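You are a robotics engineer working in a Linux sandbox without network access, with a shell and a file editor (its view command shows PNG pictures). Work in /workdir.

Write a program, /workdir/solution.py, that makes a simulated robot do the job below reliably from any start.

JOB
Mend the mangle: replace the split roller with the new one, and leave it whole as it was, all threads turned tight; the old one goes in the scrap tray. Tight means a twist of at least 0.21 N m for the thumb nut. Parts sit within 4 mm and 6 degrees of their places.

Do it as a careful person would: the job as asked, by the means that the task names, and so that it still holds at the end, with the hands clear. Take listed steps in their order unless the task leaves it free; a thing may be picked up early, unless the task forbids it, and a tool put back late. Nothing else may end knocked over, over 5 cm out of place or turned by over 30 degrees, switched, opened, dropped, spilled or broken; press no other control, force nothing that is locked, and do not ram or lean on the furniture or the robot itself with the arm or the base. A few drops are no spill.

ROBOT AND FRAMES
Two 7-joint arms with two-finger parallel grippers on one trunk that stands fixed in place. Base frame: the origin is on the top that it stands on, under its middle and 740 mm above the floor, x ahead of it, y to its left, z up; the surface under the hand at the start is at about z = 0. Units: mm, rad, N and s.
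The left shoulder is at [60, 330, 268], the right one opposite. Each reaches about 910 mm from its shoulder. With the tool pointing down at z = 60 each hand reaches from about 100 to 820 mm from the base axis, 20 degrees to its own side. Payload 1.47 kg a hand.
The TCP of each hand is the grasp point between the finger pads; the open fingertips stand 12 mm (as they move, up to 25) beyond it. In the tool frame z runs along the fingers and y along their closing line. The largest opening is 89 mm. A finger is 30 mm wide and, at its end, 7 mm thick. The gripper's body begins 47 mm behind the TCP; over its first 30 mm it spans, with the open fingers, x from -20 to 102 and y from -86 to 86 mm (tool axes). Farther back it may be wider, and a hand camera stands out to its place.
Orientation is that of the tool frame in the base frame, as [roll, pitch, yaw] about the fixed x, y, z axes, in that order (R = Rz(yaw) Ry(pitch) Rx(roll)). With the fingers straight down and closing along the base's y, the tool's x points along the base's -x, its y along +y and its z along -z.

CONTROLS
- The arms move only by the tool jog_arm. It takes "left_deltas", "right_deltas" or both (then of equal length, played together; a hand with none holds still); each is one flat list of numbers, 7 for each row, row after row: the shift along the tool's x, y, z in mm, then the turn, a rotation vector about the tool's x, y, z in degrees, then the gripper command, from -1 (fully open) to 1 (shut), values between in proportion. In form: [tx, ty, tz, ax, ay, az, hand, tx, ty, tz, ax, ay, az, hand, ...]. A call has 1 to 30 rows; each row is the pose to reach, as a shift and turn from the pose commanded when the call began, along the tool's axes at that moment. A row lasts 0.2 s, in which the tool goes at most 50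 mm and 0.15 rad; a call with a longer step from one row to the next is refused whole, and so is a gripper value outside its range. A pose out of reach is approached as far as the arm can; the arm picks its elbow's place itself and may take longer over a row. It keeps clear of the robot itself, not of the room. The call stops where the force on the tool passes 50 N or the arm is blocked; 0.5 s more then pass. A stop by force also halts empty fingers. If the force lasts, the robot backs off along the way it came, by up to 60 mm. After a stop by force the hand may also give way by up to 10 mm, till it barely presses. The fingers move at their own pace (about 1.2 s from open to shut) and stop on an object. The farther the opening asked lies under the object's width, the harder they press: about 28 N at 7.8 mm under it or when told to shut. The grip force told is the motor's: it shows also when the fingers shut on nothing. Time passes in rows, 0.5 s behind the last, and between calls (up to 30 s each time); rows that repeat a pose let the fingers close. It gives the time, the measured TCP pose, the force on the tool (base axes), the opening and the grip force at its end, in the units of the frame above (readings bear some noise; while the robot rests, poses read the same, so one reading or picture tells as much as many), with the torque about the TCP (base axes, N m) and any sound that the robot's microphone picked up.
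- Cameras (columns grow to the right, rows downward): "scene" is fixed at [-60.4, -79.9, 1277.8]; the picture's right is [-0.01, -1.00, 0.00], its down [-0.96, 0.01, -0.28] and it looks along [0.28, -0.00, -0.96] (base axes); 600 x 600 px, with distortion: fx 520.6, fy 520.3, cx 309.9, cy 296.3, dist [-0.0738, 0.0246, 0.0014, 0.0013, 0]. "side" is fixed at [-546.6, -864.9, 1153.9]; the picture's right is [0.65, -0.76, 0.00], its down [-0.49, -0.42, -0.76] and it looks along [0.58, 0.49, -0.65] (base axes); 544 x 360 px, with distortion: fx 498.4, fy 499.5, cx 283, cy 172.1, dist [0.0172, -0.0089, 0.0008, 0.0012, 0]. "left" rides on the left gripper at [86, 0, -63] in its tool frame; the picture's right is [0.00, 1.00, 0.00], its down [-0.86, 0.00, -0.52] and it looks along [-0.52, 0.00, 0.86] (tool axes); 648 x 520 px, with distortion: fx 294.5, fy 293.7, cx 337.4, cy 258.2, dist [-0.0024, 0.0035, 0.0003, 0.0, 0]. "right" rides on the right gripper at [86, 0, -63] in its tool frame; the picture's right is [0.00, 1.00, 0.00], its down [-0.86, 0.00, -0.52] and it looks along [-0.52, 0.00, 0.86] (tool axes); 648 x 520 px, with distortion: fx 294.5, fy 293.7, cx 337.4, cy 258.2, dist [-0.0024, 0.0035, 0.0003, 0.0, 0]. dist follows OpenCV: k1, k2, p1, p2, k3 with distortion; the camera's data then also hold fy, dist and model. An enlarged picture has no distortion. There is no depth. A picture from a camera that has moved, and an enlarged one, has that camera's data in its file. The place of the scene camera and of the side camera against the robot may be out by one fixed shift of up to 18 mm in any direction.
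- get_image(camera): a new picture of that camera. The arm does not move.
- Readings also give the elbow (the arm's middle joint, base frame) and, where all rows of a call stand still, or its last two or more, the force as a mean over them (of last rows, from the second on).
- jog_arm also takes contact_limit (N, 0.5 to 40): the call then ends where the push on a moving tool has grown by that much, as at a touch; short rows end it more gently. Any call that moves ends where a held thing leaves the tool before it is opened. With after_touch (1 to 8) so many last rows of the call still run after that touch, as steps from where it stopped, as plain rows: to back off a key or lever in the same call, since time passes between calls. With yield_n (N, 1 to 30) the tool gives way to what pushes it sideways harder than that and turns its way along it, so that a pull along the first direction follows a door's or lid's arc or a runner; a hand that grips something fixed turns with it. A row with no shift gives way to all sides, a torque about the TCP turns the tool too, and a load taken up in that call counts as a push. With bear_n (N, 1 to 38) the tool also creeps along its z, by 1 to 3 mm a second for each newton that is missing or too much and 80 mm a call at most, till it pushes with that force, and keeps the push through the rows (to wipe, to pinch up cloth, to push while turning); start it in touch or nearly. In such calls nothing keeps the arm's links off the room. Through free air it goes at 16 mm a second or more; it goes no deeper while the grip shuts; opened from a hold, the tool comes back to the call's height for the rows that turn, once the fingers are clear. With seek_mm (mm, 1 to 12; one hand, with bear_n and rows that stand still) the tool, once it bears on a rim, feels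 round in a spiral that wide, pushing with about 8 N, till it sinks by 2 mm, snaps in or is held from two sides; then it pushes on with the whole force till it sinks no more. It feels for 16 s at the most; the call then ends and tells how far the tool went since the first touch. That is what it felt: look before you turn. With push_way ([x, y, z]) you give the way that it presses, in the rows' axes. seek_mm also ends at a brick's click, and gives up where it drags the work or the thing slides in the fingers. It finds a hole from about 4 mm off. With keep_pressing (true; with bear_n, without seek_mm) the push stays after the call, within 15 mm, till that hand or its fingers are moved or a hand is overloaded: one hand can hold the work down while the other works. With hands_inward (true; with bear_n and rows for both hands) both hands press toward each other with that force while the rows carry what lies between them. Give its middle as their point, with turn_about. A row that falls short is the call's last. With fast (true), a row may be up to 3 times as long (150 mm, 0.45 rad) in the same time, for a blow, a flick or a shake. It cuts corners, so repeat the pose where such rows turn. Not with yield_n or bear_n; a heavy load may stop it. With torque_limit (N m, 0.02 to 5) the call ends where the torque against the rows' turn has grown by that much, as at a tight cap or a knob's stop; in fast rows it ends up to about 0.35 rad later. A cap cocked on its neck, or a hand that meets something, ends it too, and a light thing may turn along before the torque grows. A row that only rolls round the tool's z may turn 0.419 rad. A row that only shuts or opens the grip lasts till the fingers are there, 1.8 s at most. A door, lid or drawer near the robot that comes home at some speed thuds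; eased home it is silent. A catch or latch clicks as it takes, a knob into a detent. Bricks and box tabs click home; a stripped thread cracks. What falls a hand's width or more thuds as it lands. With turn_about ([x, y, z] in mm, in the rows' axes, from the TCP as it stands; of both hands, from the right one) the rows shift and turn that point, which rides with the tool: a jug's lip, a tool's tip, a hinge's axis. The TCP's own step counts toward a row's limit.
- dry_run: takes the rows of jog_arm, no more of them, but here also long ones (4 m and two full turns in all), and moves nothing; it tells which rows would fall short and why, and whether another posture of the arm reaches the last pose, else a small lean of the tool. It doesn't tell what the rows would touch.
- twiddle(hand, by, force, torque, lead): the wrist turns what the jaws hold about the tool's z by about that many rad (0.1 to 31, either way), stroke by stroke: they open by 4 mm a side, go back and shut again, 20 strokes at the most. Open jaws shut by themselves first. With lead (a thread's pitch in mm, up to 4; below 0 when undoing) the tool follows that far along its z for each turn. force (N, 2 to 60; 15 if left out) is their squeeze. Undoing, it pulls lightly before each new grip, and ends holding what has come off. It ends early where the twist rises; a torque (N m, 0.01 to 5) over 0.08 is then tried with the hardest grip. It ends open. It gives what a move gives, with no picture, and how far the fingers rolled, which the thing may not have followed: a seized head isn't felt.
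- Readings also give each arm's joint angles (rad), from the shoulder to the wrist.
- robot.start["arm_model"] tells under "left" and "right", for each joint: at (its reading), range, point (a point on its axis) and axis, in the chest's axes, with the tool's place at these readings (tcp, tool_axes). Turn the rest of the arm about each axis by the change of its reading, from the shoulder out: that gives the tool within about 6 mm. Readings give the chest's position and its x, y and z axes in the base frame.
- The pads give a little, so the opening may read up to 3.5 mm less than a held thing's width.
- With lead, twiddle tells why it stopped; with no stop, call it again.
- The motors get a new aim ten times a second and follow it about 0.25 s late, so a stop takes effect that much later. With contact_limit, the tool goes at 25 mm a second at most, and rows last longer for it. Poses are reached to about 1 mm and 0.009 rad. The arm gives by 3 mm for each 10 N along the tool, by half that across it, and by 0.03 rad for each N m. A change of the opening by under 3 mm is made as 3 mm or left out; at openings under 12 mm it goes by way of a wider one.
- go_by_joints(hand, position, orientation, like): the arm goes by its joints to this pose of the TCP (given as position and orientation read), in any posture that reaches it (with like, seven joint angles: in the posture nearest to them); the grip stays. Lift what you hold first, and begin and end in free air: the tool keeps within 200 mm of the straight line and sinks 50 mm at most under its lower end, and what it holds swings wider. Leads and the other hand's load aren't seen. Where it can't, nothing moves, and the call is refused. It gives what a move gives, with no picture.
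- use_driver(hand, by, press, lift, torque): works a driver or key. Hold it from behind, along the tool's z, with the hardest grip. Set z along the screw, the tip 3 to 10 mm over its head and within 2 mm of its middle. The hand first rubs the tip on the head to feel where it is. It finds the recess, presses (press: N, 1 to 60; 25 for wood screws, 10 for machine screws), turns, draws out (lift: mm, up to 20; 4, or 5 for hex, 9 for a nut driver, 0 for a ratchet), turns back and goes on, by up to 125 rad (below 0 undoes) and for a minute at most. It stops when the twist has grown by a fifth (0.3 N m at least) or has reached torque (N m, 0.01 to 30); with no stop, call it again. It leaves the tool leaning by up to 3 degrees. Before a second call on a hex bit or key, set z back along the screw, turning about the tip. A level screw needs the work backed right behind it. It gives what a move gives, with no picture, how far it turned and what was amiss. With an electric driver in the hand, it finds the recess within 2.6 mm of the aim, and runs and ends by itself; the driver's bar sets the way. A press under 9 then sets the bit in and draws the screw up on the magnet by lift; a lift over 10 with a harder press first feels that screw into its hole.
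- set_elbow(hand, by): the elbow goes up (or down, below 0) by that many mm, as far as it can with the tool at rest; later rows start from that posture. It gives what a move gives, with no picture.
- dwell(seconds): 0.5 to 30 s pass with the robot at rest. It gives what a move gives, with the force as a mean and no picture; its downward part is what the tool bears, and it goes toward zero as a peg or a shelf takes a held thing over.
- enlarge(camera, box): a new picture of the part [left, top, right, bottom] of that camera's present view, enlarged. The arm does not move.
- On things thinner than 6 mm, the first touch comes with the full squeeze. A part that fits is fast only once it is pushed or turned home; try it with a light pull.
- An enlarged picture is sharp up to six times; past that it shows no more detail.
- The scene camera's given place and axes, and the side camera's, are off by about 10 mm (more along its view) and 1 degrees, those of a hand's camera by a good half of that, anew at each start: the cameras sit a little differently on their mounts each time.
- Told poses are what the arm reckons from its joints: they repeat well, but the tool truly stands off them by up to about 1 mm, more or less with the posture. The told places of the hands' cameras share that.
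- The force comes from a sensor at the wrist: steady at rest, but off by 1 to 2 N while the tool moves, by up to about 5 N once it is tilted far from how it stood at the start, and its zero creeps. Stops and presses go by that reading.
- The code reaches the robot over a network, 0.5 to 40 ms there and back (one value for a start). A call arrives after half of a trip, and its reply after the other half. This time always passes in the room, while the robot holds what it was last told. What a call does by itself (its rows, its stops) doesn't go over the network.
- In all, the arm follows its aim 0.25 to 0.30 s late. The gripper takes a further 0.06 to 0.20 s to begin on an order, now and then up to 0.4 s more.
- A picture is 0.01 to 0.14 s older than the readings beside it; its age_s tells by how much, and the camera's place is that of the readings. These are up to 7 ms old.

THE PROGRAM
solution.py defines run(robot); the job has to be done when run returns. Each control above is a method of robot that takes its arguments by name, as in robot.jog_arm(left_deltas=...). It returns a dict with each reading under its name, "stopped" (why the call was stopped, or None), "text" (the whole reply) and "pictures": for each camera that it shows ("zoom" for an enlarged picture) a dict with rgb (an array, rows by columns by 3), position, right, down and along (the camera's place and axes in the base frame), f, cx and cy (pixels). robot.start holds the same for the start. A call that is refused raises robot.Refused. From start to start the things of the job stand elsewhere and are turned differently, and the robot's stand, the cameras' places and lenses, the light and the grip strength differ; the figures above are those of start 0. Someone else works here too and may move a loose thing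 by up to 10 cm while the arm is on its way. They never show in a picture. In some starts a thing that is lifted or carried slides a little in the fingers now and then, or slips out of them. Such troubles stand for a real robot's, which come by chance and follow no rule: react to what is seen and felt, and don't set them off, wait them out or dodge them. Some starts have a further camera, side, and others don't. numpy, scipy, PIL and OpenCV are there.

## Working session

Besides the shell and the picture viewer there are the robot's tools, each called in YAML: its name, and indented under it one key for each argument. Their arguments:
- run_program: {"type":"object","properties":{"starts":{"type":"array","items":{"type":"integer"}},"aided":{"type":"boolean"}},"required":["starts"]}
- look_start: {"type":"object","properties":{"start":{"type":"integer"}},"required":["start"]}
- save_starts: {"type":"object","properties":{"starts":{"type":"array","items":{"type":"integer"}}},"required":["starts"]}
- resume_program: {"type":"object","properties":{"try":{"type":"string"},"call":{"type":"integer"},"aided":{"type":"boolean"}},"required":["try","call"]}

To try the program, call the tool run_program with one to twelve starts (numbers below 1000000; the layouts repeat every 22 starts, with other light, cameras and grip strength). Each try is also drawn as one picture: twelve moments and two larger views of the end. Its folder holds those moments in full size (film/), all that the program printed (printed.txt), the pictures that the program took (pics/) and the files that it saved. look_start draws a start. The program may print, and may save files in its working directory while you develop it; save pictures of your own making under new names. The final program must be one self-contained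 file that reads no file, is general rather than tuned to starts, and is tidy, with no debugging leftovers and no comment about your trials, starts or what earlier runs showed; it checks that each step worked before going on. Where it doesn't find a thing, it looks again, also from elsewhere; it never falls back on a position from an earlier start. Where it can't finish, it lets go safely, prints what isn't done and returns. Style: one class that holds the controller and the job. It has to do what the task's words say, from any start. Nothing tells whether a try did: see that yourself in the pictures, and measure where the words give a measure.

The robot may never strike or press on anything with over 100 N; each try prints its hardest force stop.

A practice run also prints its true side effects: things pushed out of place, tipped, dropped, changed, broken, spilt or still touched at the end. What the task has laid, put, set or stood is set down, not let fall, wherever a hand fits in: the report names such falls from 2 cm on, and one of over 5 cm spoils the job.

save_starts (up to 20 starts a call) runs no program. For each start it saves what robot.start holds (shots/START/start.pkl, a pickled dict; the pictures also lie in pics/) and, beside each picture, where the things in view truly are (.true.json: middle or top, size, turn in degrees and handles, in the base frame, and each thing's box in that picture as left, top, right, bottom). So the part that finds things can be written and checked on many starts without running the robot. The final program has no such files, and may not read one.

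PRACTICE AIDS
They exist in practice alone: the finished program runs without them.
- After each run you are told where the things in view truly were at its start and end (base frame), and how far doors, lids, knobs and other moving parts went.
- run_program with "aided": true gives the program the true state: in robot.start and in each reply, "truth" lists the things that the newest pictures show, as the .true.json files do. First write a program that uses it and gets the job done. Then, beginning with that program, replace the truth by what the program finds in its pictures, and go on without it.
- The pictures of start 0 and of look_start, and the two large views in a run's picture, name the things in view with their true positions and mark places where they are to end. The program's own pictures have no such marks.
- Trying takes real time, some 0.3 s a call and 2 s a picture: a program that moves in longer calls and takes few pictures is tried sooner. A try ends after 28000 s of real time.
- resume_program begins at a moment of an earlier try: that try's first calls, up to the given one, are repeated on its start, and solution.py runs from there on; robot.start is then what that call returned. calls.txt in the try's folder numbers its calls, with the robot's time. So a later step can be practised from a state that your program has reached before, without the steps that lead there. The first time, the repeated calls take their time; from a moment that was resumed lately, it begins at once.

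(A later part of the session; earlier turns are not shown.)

```bash
cd /workdir; wc -l src/*.py dev/*.py; nproc; cat src/60_mender.py
```

```text
   104 src/00_head.py
    79 src/10_solids.py
    85 src/20_things.py
   175 src/30_vision.py
    81 src/35_search.py
   169 src/40_arms.py
    55 src/50_grips.py
   784 src/60_mender.py
    51 dev/base.py
     5 dev/build.py
    14 dev/e1.py
     4 dev/first.py
    80 dev/fitdims.py
    21 dev/kin0.py
    86 dev/log.py
    19 dev/mkresume.py
   268 dev/mock.py
    62 dev/models0.py
     9 dev/mont.py
  1532 dev/plain.py
    15 dev/reach.py
    42 dev/rec.py
    12 dev/state.py
     8 dev/t1.py
    15 dev/t2.py
    21 dev/t3.py
    38 dev/t4.py
    10 dev/util.py
  3844 total
2
# ------------------------------------------------------------------------------------------------ job

class Mender:
    """Controller and job. A step that fails raises RuntimeError; the part is then taken up afresh."""

    def __init__(self, robot):
        def thing(name, kind, seat=None, seated=False):
            return Record(name=name, kind=kind, pose=None, seat=seat, seated=seated, hand=None, held=None, refitted=False)

        self.robot, self.reply = robot, robot.start
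        chest = shift(*self.reply["chest position"])
        chest[:3, :3] = Rotation.from_matrix(np.array(self.reply["chest axes"]).T).as_matrix()
        self.arms = {hand: arm_of(self.reply["arm_model"][hand], chest) for hand in HANDS}
        self.mast = np.array([ball for capsule in MAST_CAPSULES for ball in balls_along(*capsule)])
        self.openings = {hand: min(self.reply[hand + "_width"], 89.0) for hand in HANDS}
        self.waiting_poses = {hand: hanging(arm.shoulder[0] + 190, arm.shoulder[1] - 250 * arm.mirror, 450, -100 * DEG * arm.mirror)
                              for hand, arm in self.arms.items()}
        self.aims = {hand: self.tool(hand) for hand in HANDS}
        self.waiting = set()

        self.frame, self.tray = thing("mangle", FRAME), thing("scrap tray", TRAY)
        self.rest, self.leaflet = thing("roller rest", REST), thing("leaflet", LEAFLET)
        self.stack = [thing(name, kind, seat, True) for name, kind, seat in STACK]
        self.old, self.new = thing("split roller", ROLLER, ROLLER_SEAT, True), thing("new roller", ROLLER, ROLLER_SEAT)
        self.things = [self.frame, self.tray, self.rest, self.leaflet, *self.stack, self.old, self.new]

        # A Kalman filter keeps how each camera sits on its mount and where the mangle stands.
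        self.mounts = {hand: inverse(self.tool(hand)) @ camera_of(self.reply["pictures"][hand]) for hand in HANDS}
        self.doubt = np.diag(np.square(([5] * 3 + [0.01] * 3) * 2 + [30, 30, 0.5, 0.001, 0.001, 0.1]))
        self.grid = grid_of(np.arange(-200, 1100, 6), np.arange(-900, 900, 6))
        self.bare = np.zeros(self.grid.shape[:2], bool)
        self.shunned = []

    # ------------------------------------------------------------------------------------ readings

    def tool(self, hand):
        pose = shift(*self.reply[hand + "_position"])
        pose[:3, :3] = Rotation.from_euler("xyz", self.reply[hand + "_orientation"]).as_matrix()
        return pose

    def angles(self, hand):
        return np.array(self.reply[hand + "_joint angles"])

    def force(self, hand):
        return np.array(self.reply.get(hand + "_mean force", self.reply[hand + "_force"]))

    def load(self, hand):
        return next((thing for thing in self.things if thing.hand == hand), None)

    def check_load(self, hand):
        """A held part goes with its hand, unless the fingers have closed past it."""
        part = self.load(hand)
        if part and not part.seated:
            part.pose = self.tool(hand) @ part.held
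            if self.reply[hand + "_width"] < part.kind.width - 6:
                part.hand, part.pose = None, upright(*part.pose[:2, 3], part.kind.stand, heading(part.pose))
                raise RuntimeError(f"the {part.name} has slipped out of the fingers")

    # -------------------------------------------------------------------------------------- moving

    @staticmethod
    def deltas(hand, rows):
        """Rows of shift, turn and opening, as the robot takes them."""
        rows = np.array(rows, float)
        return {hand + "_deltas": np.c_[rows[:, :3], rows[:, 3:6] / DEG, 1 - rows[:, 6] / 44.5].ravel().tolist()}

    def rows_to(self, hand, poses):
        back, rows = inverse(self.aims[hand]), []
        for pose in poses:
            six = six_of(back @ pose)
            if rows and np.linalg.norm(six[3:] - rows[-1][3:6]) > math.pi:
                six[3:] *= 1 - 2 * math.pi / np.linalg.norm(six[3:])
            rows.append([*six, self.openings[hand]])
        return rows

    def jog(self, hand, rows, **limit):
        """Drive rows; tells whether the limit on force or torque ended them. Rows count from the pose last commanded,
        round which the readings scatter, so that pose is reckoned from the rows and only drawn towards the readings."""
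        self.waiting.discard(hand)
        self.openings[hand] = rows[-1][6]
        self.reply = self.robot.jog_arm(**self.deltas(hand, rows), **limit)
        reckoned, tool = self.aims[hand] @ pose_of(rows[-1][:6]), self.tool(hand)
        distance, angle = gap(reckoned, tool)
        lost = self.reply["stopped"] or distance > 4 or angle > 0.03
        self.aims[hand] = tool if lost else between(reckoned, tool, min(0.7, 0.25 + np.linalg.norm(rows[-1][:3]) / 500), 0.2)
        self.check_load(hand)
        if self.reply["stopped"] and not limit:
            raise RuntimeError(f"the {hand} arm was stopped: {self.reply['stopped']}")
        return bool(self.reply["stopped"])

    def drive(self, hand, poses, **limit):
        for first in range(0, len(poses), 30):
            if self.jog(hand, self.rows_to(hand, poses[first:first + 30]), **limit):
                return True
            if gap(self.tool(hand), poses[first:first + 30][-1])[0] > 9:
                raise RuntimeError(f"the {hand} arm fell short of its way")
        return False

    def in_reach(self, hand, rows):
        return "fall short" not in self.robot.dry_run(**self.deltas(hand, rows))["text"]

    def move(self, hand, *goals, step=45.0, **limit):
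        """Drive straight from pose to pose."""
        return self.drive(hand, [pose for a, b in zip((self.aims[hand], *goals), goals) for pose in straight(a, b, step)], **limit)

    def rise(self, hand, by, **how):
        return self.move(hand, raised(self.aims[hand], by), **how)

    def grip(self, hand, opening):
        self.jog(hand, [[0, 0, 0, 0, 0, 0, opening]])

    def give_way(self, hand, free):
        """Follow the push of a gripped part that is held fast, along the closing line, till none is left."""
        for _ in range(3):
            push = (self.force(hand) - free) @ self.tool(hand)[:3, 1]
            if abs(push) < 2.5:
                return
            self.jog(hand, [[0, np.clip(0.2 * push, -3, 3), 0, 0, 0, 0, 0]] * 2)

    def lower(self, hand, goal, beyond=2.5):
        """Feel straight down to a little beyond the goal, slowly at both ends. Gives the height over the goal at
        which something was touched, or None."""
        height = self.aims[hand][2, 3] - goal[2, 3]
        heights = [height]
        while heights[-1] > -beyond:
            heights.append(max(-beyond, heights[-1] - (1.5 if heights[-1] > height - 6 or heights[-1] < 6 else 3.5)))
        if self.drive(hand, [raised(goal, by) for by in heights[1:]], contact_limit=3):
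            return self.tool(hand)[2, 3] - goal[2, 3]
        return None

    # ------------------------------------------------------------------------------------ planning

    def fixed_balls(self, hand, planned=False):
        """The mast and the other arm, as it stands or as it will wait."""
        other = HANDS[1 - HANDS.index(hand)]
        angles = self.angles(other)
        if planned and other not in self.waiting:
            angles = postures(self.arms[other], [self.waiting_poses[other]], 0)[0][0]
        balls = arm_balls(self.arms[other], angles, hand_balls(self.openings[other]))
        return np.r_[balls.centres, self.mast[:, :3]], np.r_[balls.radii, self.mast[:, 3]]

    def clearance(self, hand, angles, opening, ignore=None, laden=False, planned=False):
        """For rows of joint angles: the room round the hand and its load, and that round the arm and to the robot."""
        carried, part = hand_balls(opening), self.load(hand)
        if laden and part:
            points = part.kind.form.points[::1 + len(part.kind.form.points) // 40]
            carried = np.r_[carried, np.c_[moved(part.held, points), np.ones(len(points))]]
        balls = arm_balls(self.arms[hand], angles, carried)
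        room = balls.centres[..., 2] - balls.radii
        for thing in self.things:
            if thing.pose is not None and thing.hand is None and thing is not ignore:
                room = np.minimum(room, room_to_boxes(balls.centres, balls.radii, thing.kind.boxes, thing.pose))
        moving, outer, inner = balls.links > 0, balls.links > 4, balls.links < 2
        to_others = room_to_balls(balls.centres[..., moving, :], balls.radii[moving], *self.fixed_balls(hand, planned))
        to_itself = room_to_balls(balls.centres[..., outer, :], balls.radii[outer], balls.centres[..., inner, :], balls.radii[inner])
        to_things = room[..., moving & (balls.links < 6)].min(-1) - 5
        return room[..., balls.links == 6].min(-1), np.minimum(to_things, np.minimum(to_others, to_itself))

    def handiness(self, hand, chains, opening, ignore=None):
        """What it costs a hand to take up all poses of each chain; endless where it can't."""
        arm, chains = self.arms[hand], np.array(chains)
        costs = np.full(len(chains), np.inf)
        for swivel in SWIVELS:
            wanting = np.flatnonzero(costs > 1.5)
            if len(wanting):
                angles, reached = postures(arm, chains[wanting].reshape(-1, 4, 4), swivel)
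                reached = reached.reshape(len(wanting), -1).all(1)
                wanting, angles = wanting[reached], angles.reshape(len(wanting), -1, 7)[reached]
            if len(wanting):
                at_hand, at_arm = self.clearance(hand, angles, opening, ignore, planned=True)
                cost = (awkwardness(arm, angles) + crowding(at_hand - 0.5, 2) + crowding(at_arm, 25)).max(1)
                costs[wanting] = np.minimum(costs[wanting], cost)
        return costs

    def path_costs(self, hand, starts, paths, then, opening, ignore):
        """What it costs to drive each path and after it the poses then; also the joint angles at the paths' ends."""
        arm = self.arms[hand]
        angles, reached = follow(arm, starts, paths)
        costs = np.where(reached.all(1), 0.2 * np.array([len(path) for path in paths]), np.inf)
        going = np.flatnonzero(reached.all(1))
        if len(going):
            at_hand, at_arm = self.clearance(hand, angles[going], opening, laden=True)
            now_hand, now_arm = self.clearance(hand, self.angles(hand)[None], opening, laden=True)
            costs[going] += crowding(at_hand.min(1) - min(10, now_hand[0] - 3), 20) + crowding(at_arm.min(1) - min(0, now_arm[0] - 3), 25)
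            costs[going] += awkwardness(arm, angles[going]).max(1) / 2 + awkwardness(arm, angles[going, -1])
        going = np.flatnonzero(np.isfinite(costs))
        if len(going) and len(then):
            later, reached = follow(arm, angles[going, -1], [then] * len(going))
            at_arm = self.clearance(hand, later, opening, ignore)[1]
            costs[going] += np.where(reached.all(1), crowding(at_arm.min(1), 25) + awkwardness(arm, later).max(1), np.inf)
        return costs

    def go(self, hand, goal, then=(), ignore=None):
        """Take a hand to a pose, in a posture from which it can go on through the poses then. Tells if there is a way."""
        other = HANDS[1 - HANDS.index(hand)]
        if goal is not self.waiting_poses[hand]:
            self.step_aside(other)
        arm, start, part = self.arms[hand], self.aims[hand], self.load(hand)
        opening = part.kind.width if part else self.openings[hand]
        then = [pose for a, b in zip([goal, *then], then) for pose in straight(a, b, 35)]
        paths = routes(arm, start, goal)
        costs = self.path_costs(hand, self.angles(hand), paths, then, opening, ignore)
        if costs.min() > 0.2 * len(paths[costs.argmin()]) + 3 and self.go_round(hand, goal, then, opening, ignore, costs.min()):
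            return True
        if np.isfinite(costs.min()):
            self.drive(hand, [*paths[costs.argmin()], goal])
        return bool(np.isfinite(costs.min()))

    def go_round(self, hand, goal, then, opening, ignore, to_beat):
        """Change the arm's posture by its joints high over the table and go on from there, if that costs less."""
        arm, start = self.arms[hand], self.aims[hand]
        height = 440 if self.load(hand) else 370

        def over(pose):
            offset = pose[:2, 3] - arm.shoulder[:2]
            offset *= np.clip(np.linalg.norm(offset), 220, 520) / np.linalg.norm(offset)
            return upright(*arm.shoulder[:2] + offset, max(height, pose[2, 3]), 0) @ shift(*-pose[:3, 3]) @ pose

        ups, downs = (min(routes(arm, a, b), key=len) for a, b in ((start, over(start)), (over(goal), goal)))
        rise = self.path_costs(hand, self.angles(hand), [ups], (), opening, None)[0]
        before = follow(arm, self.angles(hand), [ups])[0][0, -1]
        likes = np.array([postures(arm, [over(goal)], swivel)[0][0] for swivel in SWIVELS])
        costs = self.path_costs(hand, likes, [[over(goal), *downs]] * len(likes), then, opening, ignore) + 0.2 * len(ups) + 4
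        at_hand, at_arm = self.clearance(hand, np.linspace(before, likes, 16), opening, laden=True)
        costs += crowding(at_hand.min(0) - 20, 30) + crowding(at_arm.min(0), 25)
        if not (np.isfinite(rise) and costs.min() < to_beat):
            return False
        self.drive(hand, ups)
        try:
            self.reply = self.robot.go_by_joints(hand=hand, position=over(goal)[:3, 3].tolist(), like=likes[costs.argmin()].tolist(),
                                                 orientation=Rotation.from_matrix(goal[:3, :3]).as_euler("xyz").tolist())
        except self.robot.Refused as refusal:
            raise RuntimeError(f"the {hand} arm can't change its posture: {refusal}") from refusal
        self.aims[hand] = self.tool(hand)
        self.check_load(hand)
        if gap(self.tool(hand), over(goal))[0] > 9:
            raise RuntimeError(f"the {hand} arm was stopped as it changed its posture")
        self.drive(hand, [*downs, goal])
        return True

    def step_aside(self, hand):
        """Take a hand out to its own side, clear of the other one's work."""
        if hand not in self.waiting:
            if not self.go(hand, self.waiting_poses[hand]):
                raise RuntimeError(f"the {hand} arm finds no way aside")
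            self.waiting.add(hand)

    def start_cost(self, hand, goal):
        """About the seconds that a hand needs to get to a pose, with those for the other one to step aside."""
< truncated lines 281-538 >
...ward = {}
                for number in np.argsort(costs)[:24 if kind is NUT else 16]:
                    (index, pose, grip, _), chain = options[number], chains[number]
                    if np.isfinite(costs[number]):
                        if index not in onward:
                            ends = self.endings(part, place, hand, grip, chain[-1])
                            onward[index] = (ends[0][0], True) if ends else (40, False)
                        cost = costs[number] + self.start_cost(hand, chain[0]) + onward[index][0]
                        found.append(Record(cost=cost, hand=hand, grip=inverse(part.pose) @ pose @ grip, held=inverse(grip),
                                            chain=chain, lift=lift, direct=onward[index][1]))
            if any(taking.direct and taking.cost < 40 for taking in found):
                break
        return sorted(found, key=lambda taking: taking.cost)

    def approach(self, part, place):
        """Bring a hand over a part and look at it. Gives the way to take it, and the tool's pose for that."""
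        for _ in range(4):
            for taking in self.takings(part, place)[:6]:
                hand, chain = taking.hand, taking.chain
                self.openings[hand] = part.kind.width + 12
                peeks = [chain[0] @ shift(x=60 - part.kind.along)] * (is_long(part.kind) and not part.seated)
                if any(self.go(hand, start, chain, part) for start in (*peeks, chain[0])):
                    break
            else:
                raise RuntimeError(f"no hand gets to the {part.name}")
            planned, seen = part.pose, self.measure(part, self.look(hand))
            if seen is not None and gap(planned, seen)[0] < 15 and gap(planned, seen)[1] < 0.2:
                tool = seen @ taking.grip
                if self.in_reach(hand, self.rows_to(hand, [backed(tool, 30), tool, raised(tool, taking.lift)])):
                    return taking, tool
                self.shunned.append((hand, chain[0]))
        raise RuntimeError(f"the {part.name} isn't where a hand can take it")

    def take(self, part, place):
        """Grip a part and lift it clear. Tells whether it can go to the place with that grip."""
        taking, tool = self.approach(part, place)
        hand, kind = taking.hand, part.kind
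        over = backed(tool, kind.depth + 14 + kind.boxes[:, 1, 2].max() - kind.pinch)
        self.move(hand, backed(tool, 70), over)
        if self.move(hand, tool, step=5, contact_limit=5):
            raise RuntimeError(f"the fingers met something on their way to the {part.name}")
        free = self.force(hand)
        self.grip(hand, 0)
        if not -4.5 < self.reply[hand + "_width"] - kind.width < 2.5:
            raise RuntimeError(f"the fingers missed the {part.name}")
        part.hand, part.held = hand, taking.held
        if part.seated:
            self.give_way(hand, free)
            if kind is NUT:
                self.unscrew(part)
            self.draw_out(part)
        else:
            self.rise(hand, taking.lift, step=20)
        return taking.direct

    def draw_out(self, part):
        """Lift a part out of the mangle, gently while it is guided."""
        hand, kind = part.hand, part.kind
        part.seated = False
        self.check_load(hand)
        for _ in range(4):
            if not self.rise(hand, max(1, kind.entry + 5 - part.pose[2, 3]), step=5, contact_limit=kind.weight + 8):
                self.rise(hand, hover_height(kind) - part.pose[2, 3], step=25)
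                return
            self.move(hand, shift(*np.clip(0.17 * self.force(hand)[:2], -1.5, 1.5), -1) @ self.aims[hand])
        raise RuntimeError(f"the {part.name} sticks in the mangle")

    def carry(self, part, place):
        """Bring a held part near its place and look at both. Gives the part's pose there, as the picture shows it."""
        hand = part.hand
        for _ in range(4):
            grip = inverse(part.held)
            for _, end, hover in self.endings(part, place, hand, grip, self.tool(hand))[:8]:
                chain = [raised(end @ grip, hover), end @ grip]
                peeks = [shift(*chain[0][:3, :2] @ (35, side * 75) * (1, 1, 0)) @ chain[0] for side in (1, -1)]
                peeks = sorted(peeks, key=lambda pose: travel_time(self.tool(hand), pose)) if place and is_long(part.kind) else chain[:1]
                if any(self.go(hand, start, chain, part) for start in peeks):
                    break
            else:
                raise RuntimeError(f"the {hand} hand finds no way with the {part.name}")
            view = self.look(hand)
            self.measure_load(part, view)
            if place is not None:
                planned, seen = place.pose, self.measure_beside(place, view)
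                self.measure_load(part, view)
                if seen is None or gap(planned, seen)[0] > 15 or gap(planned, seen)[1] > 0.1:
                    continue
                end = seen @ inverse(planned) @ end
            if gap(grip, inverse(part.held))[1] < 0.1:
                return end, hover
        raise RuntimeError(f"the {part.name} can't be aimed at its place")

    def measure_beside(self, place, view):
        """Where a view past a held part shows the mangle or the tray, or None; then it is looked for once more."""
        seen = self.measure_mangle(view) if place is self.frame else place.pose if self.find(place, [view], 150) else None
        if seen is None:
            view = self.look_at(place.pose[:3, 3], [view.hand], [view], 400)
            if view is None or not self.find(place, [view], 260):
                raise RuntimeError(f"the {place.name} isn't to be seen")
        return seen

    def let_go(self, part):
        """Open the fingers and draw them back."""
        hand, part.hand = part.hand, None
        self.grip(hand, part.kind.width + 12)
        self.move(hand, backed(self.aims[hand], 12), backed(self.aims[hand], 80), step=35)

    def set_down(self, part, place):
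        """Set a held part down on the table or in the tray."""
        hand = part.hand
        end, hover = self.carry(part, place)
        goal = end @ inverse(part.held)
        self.move(hand, raised(goal, hover), raised(goal, 36 if place else 12), step=30)
        height = self.lower(hand, goal, 6)
        if height is None or height > 3.5:
            self.move(hand, raised(goal, hover), step=25)
            self.bare &= np.linalg.norm(self.grid - end[:3, 3] * (1, 1, 0), axis=2) > (0 if place else 40)
            raise RuntimeError(f"the {part.name} found no even ground")
        self.let_go(part)
        part.pose = upright(*part.pose[:2, 3], end[2, 3], heading(part.pose))
        if place is self.tray:
            view = self.look(hand)
            if self.measure(part, view) is not None and (np.abs(moved(inverse(place.pose), part.pose[:3, 3])) > (22, 34, 34)).any():
                raise RuntimeError(f"the {part.name} doesn't lie in the tray")

    def refit(self, part):
        """Put a held part into its seat in the mangle, and look whether it sits. Where it catches, try beside."""
        hand, kind = part.hand, part.kind
        for attempt, (x, y) in enumerate(((0, 0), (0, 0), (1, 0), (-1, 0), (0, 1), (0, -1), (0, 0), (1.5, 1), (-1.5, -1))):
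            if attempt % 5 == 1 or attempt == 0:
                end = self.carry(part, self.frame)[0]
            else:
                self.measure_load(part, self.look(hand))
            if self.feel_in(part, end @ shift(x * kind.play, y * kind.play) @ inverse(part.held)):
                break
            self.draw_out(part)
        else:
            raise RuntimeError(f"the {part.name} won't go into its seat")
        part.seated = part.refitted = True
        if kind is NUT:
            self.screw_on(part)
        self.let_go(part)
        self.put_mangle(self.frame.pose)
        self.check_seat(part, self.look(hand))

    def feel_in(self, part, goal):
        """Lower a part into its seat, or a nut onto the start of its thread. Tells whether it got there."""
        hand, kind = part.hand, part.kind
        depth, proud = kind.entry - part.seat[2, 3], THREAD_LENGTH * (kind is NUT)
        self.move(hand, raised(goal, hover_height(kind) - part.seat[2, 3]))
        self.move(hand, raised(goal, depth + 3), step=15)
        height = self.lower(hand, raised(goal, proud), 3.5)
        if kind is NUT and height is not None and height > 2:
            self.jog(hand, [[0] * 7], bear_n=6, seek_mm=3)
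            height = self.tool(hand)[2, 3] - goal[2, 3] - proud
        return height is not None and height < 2

    def check_seat(self, part, view):
        seat = self.measure(part, view)
        if seat is not None:
            fit = fit_pose([view], part.kind.form, seat, [2, 2, 3, 0.02, 0.02, 0.02], seat, self.shapes_but(part)[1])
            distance, angle = gap(seat, fit.pose)
            if fit.share > 0.6 and (distance > 3.6 or angle > 5 * DEG):
                raise RuntimeError(f"the {part.name} doesn't sit in its place")

    # ---------------------------------------------------------------------------------------- nuts

    def swing(self, part):
        """How far the hand that holds a nut can roll either way from where it is."""
        hand, arm, limits = part.hand, self.arms[part.hand], []
        for way in (-1, 1):
            rolls = way * 0.2 * np.arange(1, 30)
            angles, reached = follow(arm, self.angles(hand), [[self.tool(hand) @ turn(z=roll) for roll in rolls]])
            at_hand, at_arm = self.clearance(hand, angles, NUT.width + 10, part)
            count = int(np.cumprod(reached & (at_hand > 0) & (at_arm > 0)).sum())
            while count and not self.in_reach(hand, [[0, 0, 0, 0, 0, roll, NUT.width + 10] for roll in rolls[:count]]):
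                count = max(0, count - 2)
            limits.append(rolls[count - 1] if count else 0.0)
        if limits[1] - limits[0] < 0.7:
            raise RuntimeError(f"the {hand} hand has no room to turn the {part.name}")
        excess = max(0.0, limits[1] - limits[0] - 5.8)
        return limits[0] * (1 - excess / (excess + 5.8)), limits[1] * (1 - excess / (excess + 5.8))

    def stroke(self, hand, back, forth, sink=0.0, **limit):
        """Let go of a nut and roll back, if back isn't 0; then grip it and roll forth, sinking along its thread."""
        def shares(roll):
            count = math.ceil(abs(roll) / 0.417)
            return np.arange(1, count + 1) / max(count, 1)

        rows = [[0, 0, 0, 0, 0, back * share, NUT.width + 10] for share in (0, *shares(back))] if back else []
        rows += [[0, 0, sink * share, 0, 0, back + forth * share, 0] for share in (0, *shares(forth))]
        return self.jog(hand, rows, **limit)

    def unscrew(self, part):
        """Turn a gripped nut off its thread."""
        hand = part.hand
        low, high = self.swing(part)
        roll = turns = 0.0
        while turns < THREAD_LENGTH / THREAD_PITCH + 3:
            angle = min(high - low, 2 * math.pi * max(0.4, THREAD_LENGTH / THREAD_PITCH + 0.2 - turns))
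            self.stroke(hand, high - roll, -angle, -angle / (2 * math.pi) * THREAD_PITCH * (turns < THREAD_LENGTH / THREAD_PITCH))
            roll, turns = high - angle, turns + angle / (2 * math.pi)
            if turns > THREAD_LENGTH / THREAD_PITCH:
                height = self.tool(hand)[2, 3]
                if not self.jog(hand, [[0, 0, -by, 0, 0, 0, 0] for by in (1, 2, 3, 4)], contact_limit=5):
                    return
                self.jog(hand, [[0, 0, self.tool(hand)[2, 3] - height + 1, 0, 0, 0, 0]])
        raise RuntimeError(f"the {part.name} won't come off its thread")

    def screw_on(self, part):
        """Turn a nut that stands on the start of its thread down, and tighten it."""
        hand = part.hand
        low, high = self.swing(part)
        slack = self.reply[hand + "_ft_torque"][2]
        back, angle, turns = 0.0, high, 0.0
        while not self.stroke(hand, back, angle, angle / (2 * math.pi) * THREAD_PITCH * (turns < THREAD_LENGTH / THREAD_PITCH),
                              torque_limit=0.1):
            turns += angle / (2 * math.pi)
            back, angle = low - high, high - low
            if turns > THREAD_LENGTH / THREAD_PITCH + 4:
                raise RuntimeError(f"the {part.name} turns without coming tight")
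        for _ in range(6):
            twist = abs(self.reply[hand + "_ft_torque"][2] - slack)
            if twist > TIGHT_TWIST - 0.025:
                return
            if self.reply[hand + "_width"] > NUT.width + 2 or not self.in_reach(hand, [[0, 0, 0, 0, 0, 0.5, 0]]):
                self.stroke(hand, -0.6, 0)
            else:
                self.jog(hand, [[0, 0, 0, 0, 0, roll, 0] for roll in 0.04 * np.arange(1, 13)], torque_limit=max(0.02, TIGHT_TWIST - twist))
        raise RuntimeError(f"the {part.name} isn't tight")

    # ----------------------------------------------------------------------------------------- job

    def back_off(self, part):
        """After a step that failed: leave a seated part where it is, and lift an empty hand clear."""
        if part.hand and part.seated:
            self.let_go(part)
        for hand in HANDS:
            if hand not in self.waiting and not self.load(hand):
                self.grip(hand, max(self.openings[hand], part.kind.width + 12))
                self.move(hand, backed(self.aims[hand], 50), step=25)

    def bring(self, part, place):
        """Bring a part into the mangle, into the tray or, with no place, onto the table."""
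        for _ in range(7):
            try:
                direct = part.hand is None and self.take(part, place)
                if direct and place is self.frame:
                    self.refit(part)
                else:
                    self.set_down(part, place if direct else None)
                if direct or place is None:
                    return
            except RuntimeError as snag:
                print(f"Trying again: {snag}.")
                self.back_off(part)
        raise RuntimeError(f"the {part.name} couldn't be brought to its place")

    def mend(self):
        steps = [(part, None, "take off the " + part.name) for part in self.stack]
        steps += [(self.old, self.tray, "scrap the split roller"), (self.new, self.frame, "put in the new roller")]
        steps += [(part, self.frame, "put back the " + part.name) for part in self.stack[::-1]]
        try:
            self.survey()
            while steps:
                self.bring(*steps[0][:2])
                print(f"Done: {steps.pop(0)[2]}.")
        except (RuntimeError, self.robot.Refused) as snag:
            print(f"Stopped: {snag}. Not done: {', '.join(step[2] for step in steps)}.")
        self.finish()

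    def finish(self):
        for hand in HANDS:
            self.step_aside(hand)


def run(robot):
    Mender(robot).mend()
```

```bash
cd /workdir; cat src/00_head.py src/20_things.py src/40_arms.py src/50_grips.py
```

```text
"""Mend the mangle: strip it from the top, change the split roller, build it up again.

Lengths are in mm and angles in rad. Poses are 4 x 4 matrices in the robot's base frame. Parts are found
by fitting their shapes to the edges in the hand cameras' pictures; the arms' ways are tried on a model
of the robot and the table before they are driven.
"""
import itertools
import math
from types import SimpleNamespace as Record

import cv2
import numpy as np
from scipy.optimize import least_squares
from scipy.spatial import ConvexHull
from scipy.spatial.transform import Rotation

DEG = math.pi / 180
HANDS = ("left", "right")
UP = np.array([0.0, 0.0, 1.0])


# ---------------------------------------------------------------------------------------------- poses

def shift(x=0.0, y=0.0, z=0.0):
    pose = np.eye(4)
    pose[:3, 3] = x, y, z
    return pose


def turn(x=0.0, y=0.0, z=0.0):
    """Pose of a rotation vector."""
    pose = np.eye(4)
    pose[:3, :3] = cv2.Rodrigues(np.array([x, y, z], float))[0]
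    return pose


def inverse(pose):
    back = np.eye(4)
    back[:3, :3] = pose[:3, :3].T
    back[:3, 3] = -pose[:3, :3].T @ pose[:3, 3]
    return back


def pose_of(six):
    return shift(*six[:3]) @ turn(*six[3:])


def six_of(pose):
    return np.concatenate([pose[:3, 3], Rotation.from_matrix(pose[:3, :3]).as_rotvec()])


def moved(pose, points):
    return np.asarray(points, float) @ pose[:3, :3].T + pose[:3, 3]


def raised(pose, by):
    return shift(z=by) @ pose


def heading(pose):
    return math.atan2(pose[1, 0], pose[0, 0])


def wrapped(angle):
    return (angle + math.pi) % (2 * math.pi) - math.pi


def upright(x, y, z, yaw):
    return shift(x, y, z) @ turn(z=yaw)


def hanging(x, y, z, yaw):
    """Tool pose with the fingers straight down and the camera's side towards the heading yaw."""
    return upright(x, y, z, yaw) @ turn(x=math.pi)


def gap(a, b):
    """Distance and angle between two poses."""
    six = six_of(inverse(a) @ b)
    return np.linalg.norm(six[:3]), np.linalg.norm(six[3:])


def between(start, goal, share, turn_share):
    six = six_of(inverse(start) @ goal)
    return start @ pose_of(np.r_[six[:3] * share, six[3:] * turn_share])


def straight(start, goal, step=45.0):
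    """Poses along the straight way from start to goal, each within one row of the one before."""
    six = six_of(inverse(start) @ goal)
    count = max(1, math.ceil(np.linalg.norm(six[:3]) / step), math.ceil(np.linalg.norm(six[3:]) / 0.14))
    return [start @ pose_of(six * (index + 1) / count) for index in range(count)]


def adjoint(pose):
    """Carries a small shift and turn from a pose's own axes into the axes that the pose is given in."""
    rotation = pose[:3, :3]
    return np.block([[rotation, cross_matrix(pose[:3, 3]) @ rotation], [np.zeros((3, 3)), rotation]])


def cross_matrix(v):
    return np.array([[0, -v[2], v[1]], [v[2], 0, -v[0]], [-v[1], v[0], 0]])


def frame_shape():
    """The mangle's frame with the crank roller: x runs along the rollers, the origin lies on the table."""
    solids = [box((-140, 140), (-70, 70), (0, 12), "blue", ease=2.5), rod(22, (-99.7, 99.7), None, axis=0, at=(0, 85)),
              solid([(x, y, z) for x in (-112, 112) for y, z in ((-42, 39), (42, 39), (0, 56))], None)]
    for end in (1, -1):
        faces = (112 * end, 128 * end)
        solids.append(rod(2.95, (202, 234), None, at=(120 * end, 20 * end), sides=16))
        solids.append(solid([(x, y, z) for x in faces for y, z in ((-60, 12), (60, 12), (-42, 79), (42, 79))], "blue"))
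        for side in (1, -1):
            cheek = [(x, side * y, z) for x in faces for y in (7, 33.5) for z in (110, 199)]
            top = [(x, side * y, 202) for x in (112.4 * end, 127.6 * end) for y in (8.8, 30)]
            haunch = [(x, side * y, z) for x in faces for y, z in ((7, 79), (42, 79), (33.5, 110), (7, 110))]
            solids += [solid(cheek + top, "blue"), solid(haunch, "blue")]
    return shape(solids, 4)


def spring_shape():
    stations = [0, 11, 28, 45, 62, 80, 104, 128]
    solids = [box((-11, 11), (-7.5, 7.5), (7.4, 22.5), ease=0.5)]
    for end, (inner, outer) in itertools.product((1, -1), zip(stations[1:], stations[2:])):
        thickness = 3 * (1 + (outer <= 80) + (outer <= 45))
        solids.append(solid([(end * x, y, 12.5 * max(0, 1 - (x / 104) ** 2) + z)
                             for x in (inner, outer) for y in (-5.9, 5.9) for z in (0, thickness)]))
    return shape(solids, 2.5)


def finger_shape(opening):
    """What the fingers hide from the hand's camera, in the tool's frame."""
    half, tip = opening / 2, fingertip(opening)
    joints = ((16.5, -0.7, 8.5, -30, 1), (17, -0.7, 15, -62, -20), (20, -4, 30, -85, -48))
    fingers = [box((-x, x), (side * (half + inner), side * (half + outer)), (tip + back, tip + front))
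               for x, inner, outer, back, front in joints for side in (1, -1)]
    return Record(solids=[*fingers, box((-20, 20), (-50, 50), (-60, -46))])


def fingertip(opening):
    """How far the fingertips stand beyond the TCP."""
    return math.sqrt(55 ** 2 - (opening / 2 - 9) ** 2) - 30


def kind_of(form, levels, repeat=math.pi, extra=(), **facts):
    """A kind of thing. It is looked for in slices at the levels, and looks the same after a turn by repeat.
    The boxes round its bodies, and the extra ones, are what the arms keep clear of."""
    boxes = np.array([(body.corners.min(0), body.corners.max(0)) for body in (*form.solids, *extra)])
    return Record(form=form, levels=levels, repeat=repeat, boxes=boxes, **facts)


# A part is gripped at its width, at the height pinch over its origin, which then lies depth beyond the TCP. The
# camera's side of the hand points to one of its headings. It enters the mangle with its origin at the height entry.
FRAME = kind_of(frame_shape(), (6, 150, 210), extra=[box((-205, 205), (-20, 20), (15, 105))])
NUT = kind_of(shape([rod(14.9, (5, 17)), rod(8.2, (0, 5))], 2, bores=[(0, 0, 17, 2.7)]), (11,), repeat=0,
              width=30, weight=0.6, pinch=11, depth=17, headings=(0,), along=0, stand=0, entry=234, play=0.5)
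BAR = kind_of(shape([box((-104, 104), (-18, 18), (0, 16), "wood", ease=1.75),
                     *(box((101.1 * end, 139 * end), (-33, 33), (0, 16), "wood") for end in (1, -1))],
                    3, bores=[(120, 20, 16, 3.55), (-120, -20, 16, 3.55)]), (8,),
              width=36, weight=1.6, pinch=8, depth=19, headings=(0, math.pi), along=32, stand=0, entry=234, play=0.6)
SPRING = kind_of(spring_shape(), (2, 8, 14),
                 width=15, weight=1.35, pinch=15, depth=16, headings=(0, math.pi), along=0, stand=0, entry=202, play=1.2)
BLOCK = kind_of(shape([box((-9.1, 9.1), (-5.8, 5.8), (0, 43.8), ease=0.5), box((-14.4, -9.1), (-14.9, 14.9), (20, 44), ease=0.5),
                       box((9.1, 14.6), (-14.9, 14.9), (20, 52), ease=0.5)], 1.5), (10, 35), repeat=2 * math.pi,
                width=29, weight=1.3, pinch=38, depth=18, headings=(math.pi / 2, -math.pi / 2), along=0, stand=0,
                entry=202, play=1.2)
ROLLER = kind_of(shape([rod(22, (-99.7, 99.7), "pale", axis=0), rod(15.8, (-109.5, 109.5), None, axis=0),
                        rod(6.1, (-136, 136), None, axis=0, sides=16)], 4), (0,),
                 width=44, weight=6.0, pinch=0, depth=12, headings=(0, math.pi), along=0, stand=22, entry=208, play=2.2)
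TRAY = kind_of(shape([box((-155, 155), (-55, 55), (0, 4), "pale"),
                      *(box((-155, 155), (52 * side, 55 * side), (4, 30)) for side in (1, -1)),
                      *(box((152 * end, 155 * end), (-52, 52), (4, 30)) for end in (1, -1))], 5), (3,))
REST = kind_of(shape([box((-130, 130), (-30, 30), (0, 8), "wood"),
                      *(box((114 * end, 126 * end), (-20, 20), (8, 37), "wood") for end in (1, -1))], 5), (6,))
LEAFLET = kind_of(shape([solid([(x, y + thick, z) for x in (-210, 210) for y, z in ((-96, 0), (84, 265)) for thick in (0, 12)],
                               "pale")], 8), (25, 130, 240), repeat=2 * math.pi)
LEAFLET.boxes = np.array([((-215, 0.68 * z - 102, 0), (215, 102, z + 45)) for z in range(0, 265, 45)])

STACK = (("first thumb nut", NUT, upright(120, 20, 218, 0)),
         ("second thumb nut", NUT, upright(-120, -20, 218, math.pi)),
         ("top bar", BAR, shift(z=202)),
         ("leaf spring", SPRING, shift(z=178)),
         ("first bearing block", BLOCK, shift(120, 0, 134)),
         ("second bearing block", BLOCK, upright(-120, 0, 134, math.pi)))
ROLLER_SEAT = shift(z=128.6)
TRAY_SEAT = shift(z=26)
THREAD_LENGTH, THREAD_PITCH, TIGHT_TWIST = 6.0, 1.0, 0.30


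# ----------------------------------------------------------------------------------------------- arms

# Capsules round the right arm with its joints at zero, from the shoulder; the left arm is its mirror image.
LINK_CAPSULES = ((0, (0, 0, -215), (0, 0, 0), 54), (1, (0, 0, 0), (0, 80, 0), 54), (1, (0, 85, 0), (0, 85, 125), 48),
                 (1, (0, 40, 125), (0, 0, 125), 48), (1, (0, 0, 175), (0, 0, 225), 48), (2, (52, 10, 293), (52, -80, 293), 52),
                 (3, (26, -90, 330), (-25, -90, 400), 46), (3, (-25, -45, 400), (-25, 0, 400), 48),
                 (3, (-25, 0, 450), (-25, 0, 500), 47), (4, (-25, -55, 555), (-25, -65, 635), 42),
                 (5, (-25, 15, 635), (-101, 0, 625), 45), (5, (-101, 0, 670), (-101, 0, 720), 44))
SWIVELS = (0.0, 0.7, -0.7, 1.3, -1.3)
MAST_CAPSULES = (((0, 0, 30), (0, 0, 60), 52), ((-70, 0, 110), (60, 0, 110), 34), ((-10, 0, 135), (-165, 0, 650), 29),
                 ((-140, 0, 720), (-100, 0, 830), 90))


def balls_along(start, end, radius):
    count = math.ceil(math.dist(start, end) / (1.1 * radius)) + 1
    return [(*centre, radius) for centre in np.linspace(start, end, count)]


def hand_balls(opening):
    """Rows of x, y, z, radius that cover the gripper and its camera, in the tool's frame."""
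    half, tip = opening / 2, fingertip(opening)
    balls = [(0, 0, -128, 40), (0, 0, -67, 20), (86, 0, -64, 17), (74, 0, -92, 14), (58, 0, -120, 14)]
    for side in (1, -1):
        balls += [(0, side * 18, -100, 36), (0, side * 30, -67, 20), (0, side * (half + 22), tip - 70, 20)]
        balls += [(x, side * (half + 7), tip - 38, 8) for x in (-8, 8)]
        balls += [(x, side * (half + 3.5), tip - back, 3.5) for x in (-11.5, 0, 11.5) for back in (3.5, 18)]
    return np.array(balls)


def link_poses(arm, angles):
    """For rows of joint angles: how each of the seven links has moved from where it is with all joints at zero."""
    angles = np.asarray(angles, float)[..., None, None]
    links = np.eye(4) + np.sin(angles) * arm.twists + (1 - np.cos(angles)) * (arm.twists @ arm.twists)
    for joint in range(1, 7):
        links[..., joint, :, :] = links[..., joint - 1, :, :] @ links[..., joint, :, :]
    return links


def twists_of(points, axes):
    twists = np.zeros((7, 4, 4))
    for twist, point, axis in zip(twists, points, axes):
        twist[:3, :3] = cross_matrix(axis)
        twist[:3, 3] = np.cross(point, axis)
    return twists


def arm_of(model, chest):
    """The robot's own arm model, turned back to where all joints stand at zero."""
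    points, axes = moved(chest, model["point"]), np.array(model["axis"], float) @ chest[:3, :3].T
    axes /= np.linalg.norm(axes, axis=1)[:, None]
    tool = shift(*model["tcp"])
    tool[:3, :3] = Rotation.from_matrix(np.array(model["tool_axes"]).T).as_matrix()
    links = link_poses(Record(twists=twists_of(points, axes)), -np.array(model["at"]))
    points = np.array([moved(link, point) for link, point in zip(links, points)])
    axes = np.einsum("nij,nj->ni", links[:, :3, :3], axes)
    mirror = round(axes[0, 2])
    balls = np.array([(link, *ball) for link, *capsule in LINK_CAPSULES for ball in balls_along(*capsule)])
    balls[:, 1:4] = balls[:, 1:4] * (1, mirror, 1) + points[1]
    limits = np.array(model["range"], float).T + [[0.06], [-0.06]]
    limits[0, 3] = 0.62  # short of the stretched elbow
    return Record(points=points, axes=axes, twists=twists_of(points, axes), tool=links[6] @ chest @ tool, limits=limits,
                  shoulder=points[1], mirror=mirror, balls=balls)


def arm_balls(arm, angles, carried):
    """The balls of an arm at rows of joint angles, with the carried ones that are given in the tool's frame."""
    balls = np.r_[arm.balls, np.c_[np.full(len(carried), 6), moved(arm.tool, carried[:, :3]), carried[:, 3]]]
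    links, owners = link_poses(arm, angles), balls[:, 0].astype(int)
    centres = [balls[owners == link, 1:4] @ np.swapaxes(links[..., link, :3, :3], -1, -2) + links[..., link, None, :3, 3]
               for link in range(7)]
    return Record(centres=np.concatenate(centres, axis=-2), radii=balls[:, 4], links=owners)


def room_to_boxes(centres, radii, boxes, pose):
    """Distance from balls to the nearest of some boxes; it is exact only where it is small."""
    def distance(points, low, high):
        return np.linalg.norm(np.maximum(np.maximum(low - points, points - high), 0), axis=-1)

    local = moved(inverse(pose), centres)
    room = distance(local, boxes[:, 0].min(0), boxes[:, 1].max(0))
    near = room - radii < 40
    room[near] = distance(local[near][:, None], boxes[:, 0], boxes[:, 1]).min(1)
    return room - radii


def room_to_balls(centres, radii, others, other_radii):
    """Least distance between two sets of balls, for each row of them."""
    squares = (centres ** 2).sum(-1)[..., None] + (others ** 2).sum(-1)[..., None, :] - 2 * centres @ np.swapaxes(others, -1, -2)
    return (np.sqrt(np.maximum(squares, 0)) - radii[:, None] - other_radii).min((-1, -2))


def step_towards(arm, angles, goals):
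    """One step of least joint motion, as the robot takes it, and whether the goals were all but reached before it."""
    links = link_poses(arm, angles)
    tools = links[:, 6] @ arm.tool
    axes = np.einsum("njab,jb->nja", links[:, :, :3, :3], arm.axes)
    points = np.einsum("njab,jb->nja", links[:, :, :3, :3], arm.points) + links[:, :, :3, 3]
    slopes = np.concatenate([np.cross(axes, tools[:, None, :3, 3] - points) / 300, axes], axis=2)
    turns = Rotation.from_matrix(goals[:, :3, :3] @ np.swapaxes(tools[:, :3, :3], 1, 2)).as_rotvec()
    miss = np.c_[(goals[:, :3, 3] - tools[:, :3, 3]) / 300, turns]
    step = (slopes @ np.linalg.solve(np.swapaxes(slopes, 1, 2) @ slopes + 1e-4 * np.eye(6), miss[..., None]))[..., 0]
    step *= 0.4 / np.maximum(np.abs(step).max(1, keepdims=True), 0.4)
    return angles + step, np.abs(miss).max(1) < 0.01


def within_limits(arm, angles):
    return ((angles > arm.limits[0]) & (angles < arm.limits[1])).all(-1)


def follow(arm, starts, paths):
    """The joint angles along paths of tool poses, and which of the poses are reached."""
    longest = max(map(len, paths))
    paths = np.array([[*path, *[path[-1]] * (longest - len(path))] for path in paths])
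    angles, trace = np.broadcast_to(starts, (len(paths), 7)), []
    for goals in np.swapaxes(paths, 0, 1):
        for _ in range(3):
            angles, reached = step_towards(arm, angles, goals)
        trace.append((angles, reached & within_limits(arm, angles)))
    return [np.stack(column, axis=1) for column in zip(*trace)]


def postures(arm, goals, swivel):
    """Elbow-up joint angles for tool poses, with the elbow swung sideways by about the swivel, and which are reached."""
    goals = np.array(goals)
    angles = np.tile([0.0, 0.0, 0.0, 1.6, 0.0, 1.54, 0.0], (len(goals), 1))
    angles[:, 0] = arm.mirror * np.arctan2(goals[:, 1, 3] - arm.shoulder[1], goals[:, 0, 3] - arm.shoulder[0]) + swivel
    angles[:, 2] = -swivel
    rolls = np.swapaxes(link_poses(arm, angles)[:, 6] @ arm.tool, 1, 2) @ goals
    angles[:, 6] = np.arctan2(rolls[:, 1, 0], rolls[:, 0, 0]) * (arm.axes[6] @ arm.tool[:3, 2])
    for _ in range(12):
        angles, reached = step_towards(arm, angles, goals)
    angles[:, 6] = wrapped(angles[:, 6])
    return angles, reached & within_limits(arm, angles)


def awkwardness(arm, angles):
    """About how many seconds of detour it is worth to avoid a posture."""
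    spare = np.minimum(angles - arm.limits[0], arm.limits[1] - angles).min(-1)
    return 2.5 * np.maximum(np.abs(angles[..., 2]) - 0.5, 0) ** 2 + 8 * np.maximum(0.3 - spare, 0)


def routes(arm, start, goal):
    """Ways of the tool from start to goal: up, round the arm's base and down, with the hand turning either way."""
    offsets = np.array([start[:2, 3], goal[:2, 3]]) - arm.shoulder[:2]
    radii, bearings = np.hypot(*offsets.T), np.arctan2(offsets[:, 1], offsets[:, 0])
    change = Rotation.from_matrix(goal[:3, :3] @ start[:3, :3].T)
    yaw = wrapped(2 * math.atan2(*change.as_quat()[2:]))
    tilt = (Rotation.from_rotvec(-yaw * UP) * change).as_rotvec()
    length = math.hypot(radii[1] - radii[0], radii.max() * (bearings[1] - bearings[0]))
    lowest = max(start[2, 3], goal[2, 3])
    found = []
    for height, lead, swing in itertools.product({lowest, max(lowest, 335), max(lowest, 400)}, (0.0, 0.3),
                                                 (yaw, yaw - math.copysign(2 * math.pi, yaw))):
        knots = np.array([(0, start[2, 3]), (lead, height), (1 - lead, height), (1, goal[2, 3])])
        stops = [knots[-1:]]
        for a, b in zip(knots[-2::-1], knots[:0:-1]):
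            share, rise = b - a
            rows = max(math.hypot(share * length, rise) / 44, share * (abs(swing) + np.linalg.norm(tilt)) / 0.14)
            stops.insert(0, np.linspace(a, b, math.ceil(rows), endpoint=False))
        shares, heights = np.concatenate([knots[:1], np.concatenate(stops)[1:-1], knots[-1:]])[1:].T
        path = np.tile(np.eye(4), (len(shares), 1, 1))
        spins = Rotation.from_rotvec(np.outer(shares, swing * UP)) * Rotation.from_rotvec(np.outer(shares, tilt))
        radius, bearing = np.interp(shares, (0, 1), radii), np.interp(shares, (0, 1), bearings)
        path[:, :3, :3] = spins.as_matrix() @ start[:3, :3]
        path[:, :3, 3] = np.c_[arm.shoulder[0] + radius * np.cos(bearing), arm.shoulder[1] + radius * np.sin(bearing), heights]
        found.append(list(path))
    return found


# ---------------------------------------------------------------------------------------------- grips

def grips_of(kind, tilted):
    """Tool poses in a part's own frame with what each costs: the plain ones, or also those that lean along the part."""
    pitches = np.array([0, 12, -12, 24, -24, 36, 48]) * DEG if tilted else (0,)
    offsets = (0, -18, -36, 18) if tilted and kind is ROLLER else (0,)
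    return [(upright(0, 0, kind.pinch, yaw) @ shift(x=kind.along + offset) @ turn(x=math.pi) @ turn(y=pitch) @ shift(z=-kind.depth),
             6 * abs(pitch) + abs(offset) / 9) for yaw, pitch, offset in itertools.product(kind.headings, pitches, offsets)]


def same_poses(kind, pose, tilted):
    """The poses that a round part may as well be said to have, with what it costs to take it so."""
    if kind is NUT:
        return [(pose @ turn(z=angle), 0) for angle in np.arange(12) * 30 * DEG]
    if kind is ROLLER and tilted:
        return [(pose @ turn(x=angle), 6 * abs(angle)) for angle in np.arange(-4, 5) * 8 * DEG]
    return [(pose, 0)]


def same_seats(kind, seat):
    """The poses that are as good as a part's seat."""
    return [seat @ turn(z=2 * math.pi * index / count) for count in [12 if kind is NUT else 2 if kind is ROLLER else 1]
            for index in range(count)]


def backed(tool, by):
    """A tool pose drawn back as steeply as the fingers slide along what lies between them."""
    way = UP - tool[2, 1] * tool[:3, 1]
    return shift(*way * by / np.linalg.norm(way)) @ tool


def is_long(kind):
    return bool(kind.boxes[:, 1, 0].max() > 100)


def hover_height(kind):
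    """The height of a part's origin at which it passes clear over the studs."""
    return 254 - kind.boxes[:, 0, 2].min()


def viewpoint(target, yaw, height):
    """The hanging tool pose at a height from which the hand's camera looks at a point."""
    return hanging(target[0], target[1], height, yaw) @ shift(x=0.6 * (height + 63 - target[2]) - 86)


def travel_time(start, goal):
    distance, angle = gap(start, goal)
    return max(distance / 220, angle / 0.7)


def crowding(room, wanted):
    """Cost of a narrow place; endless where there is no room."""
    return np.where(room > 0, 4 * np.maximum(1 - room / wanted, 0) ** 2, np.inf)
```

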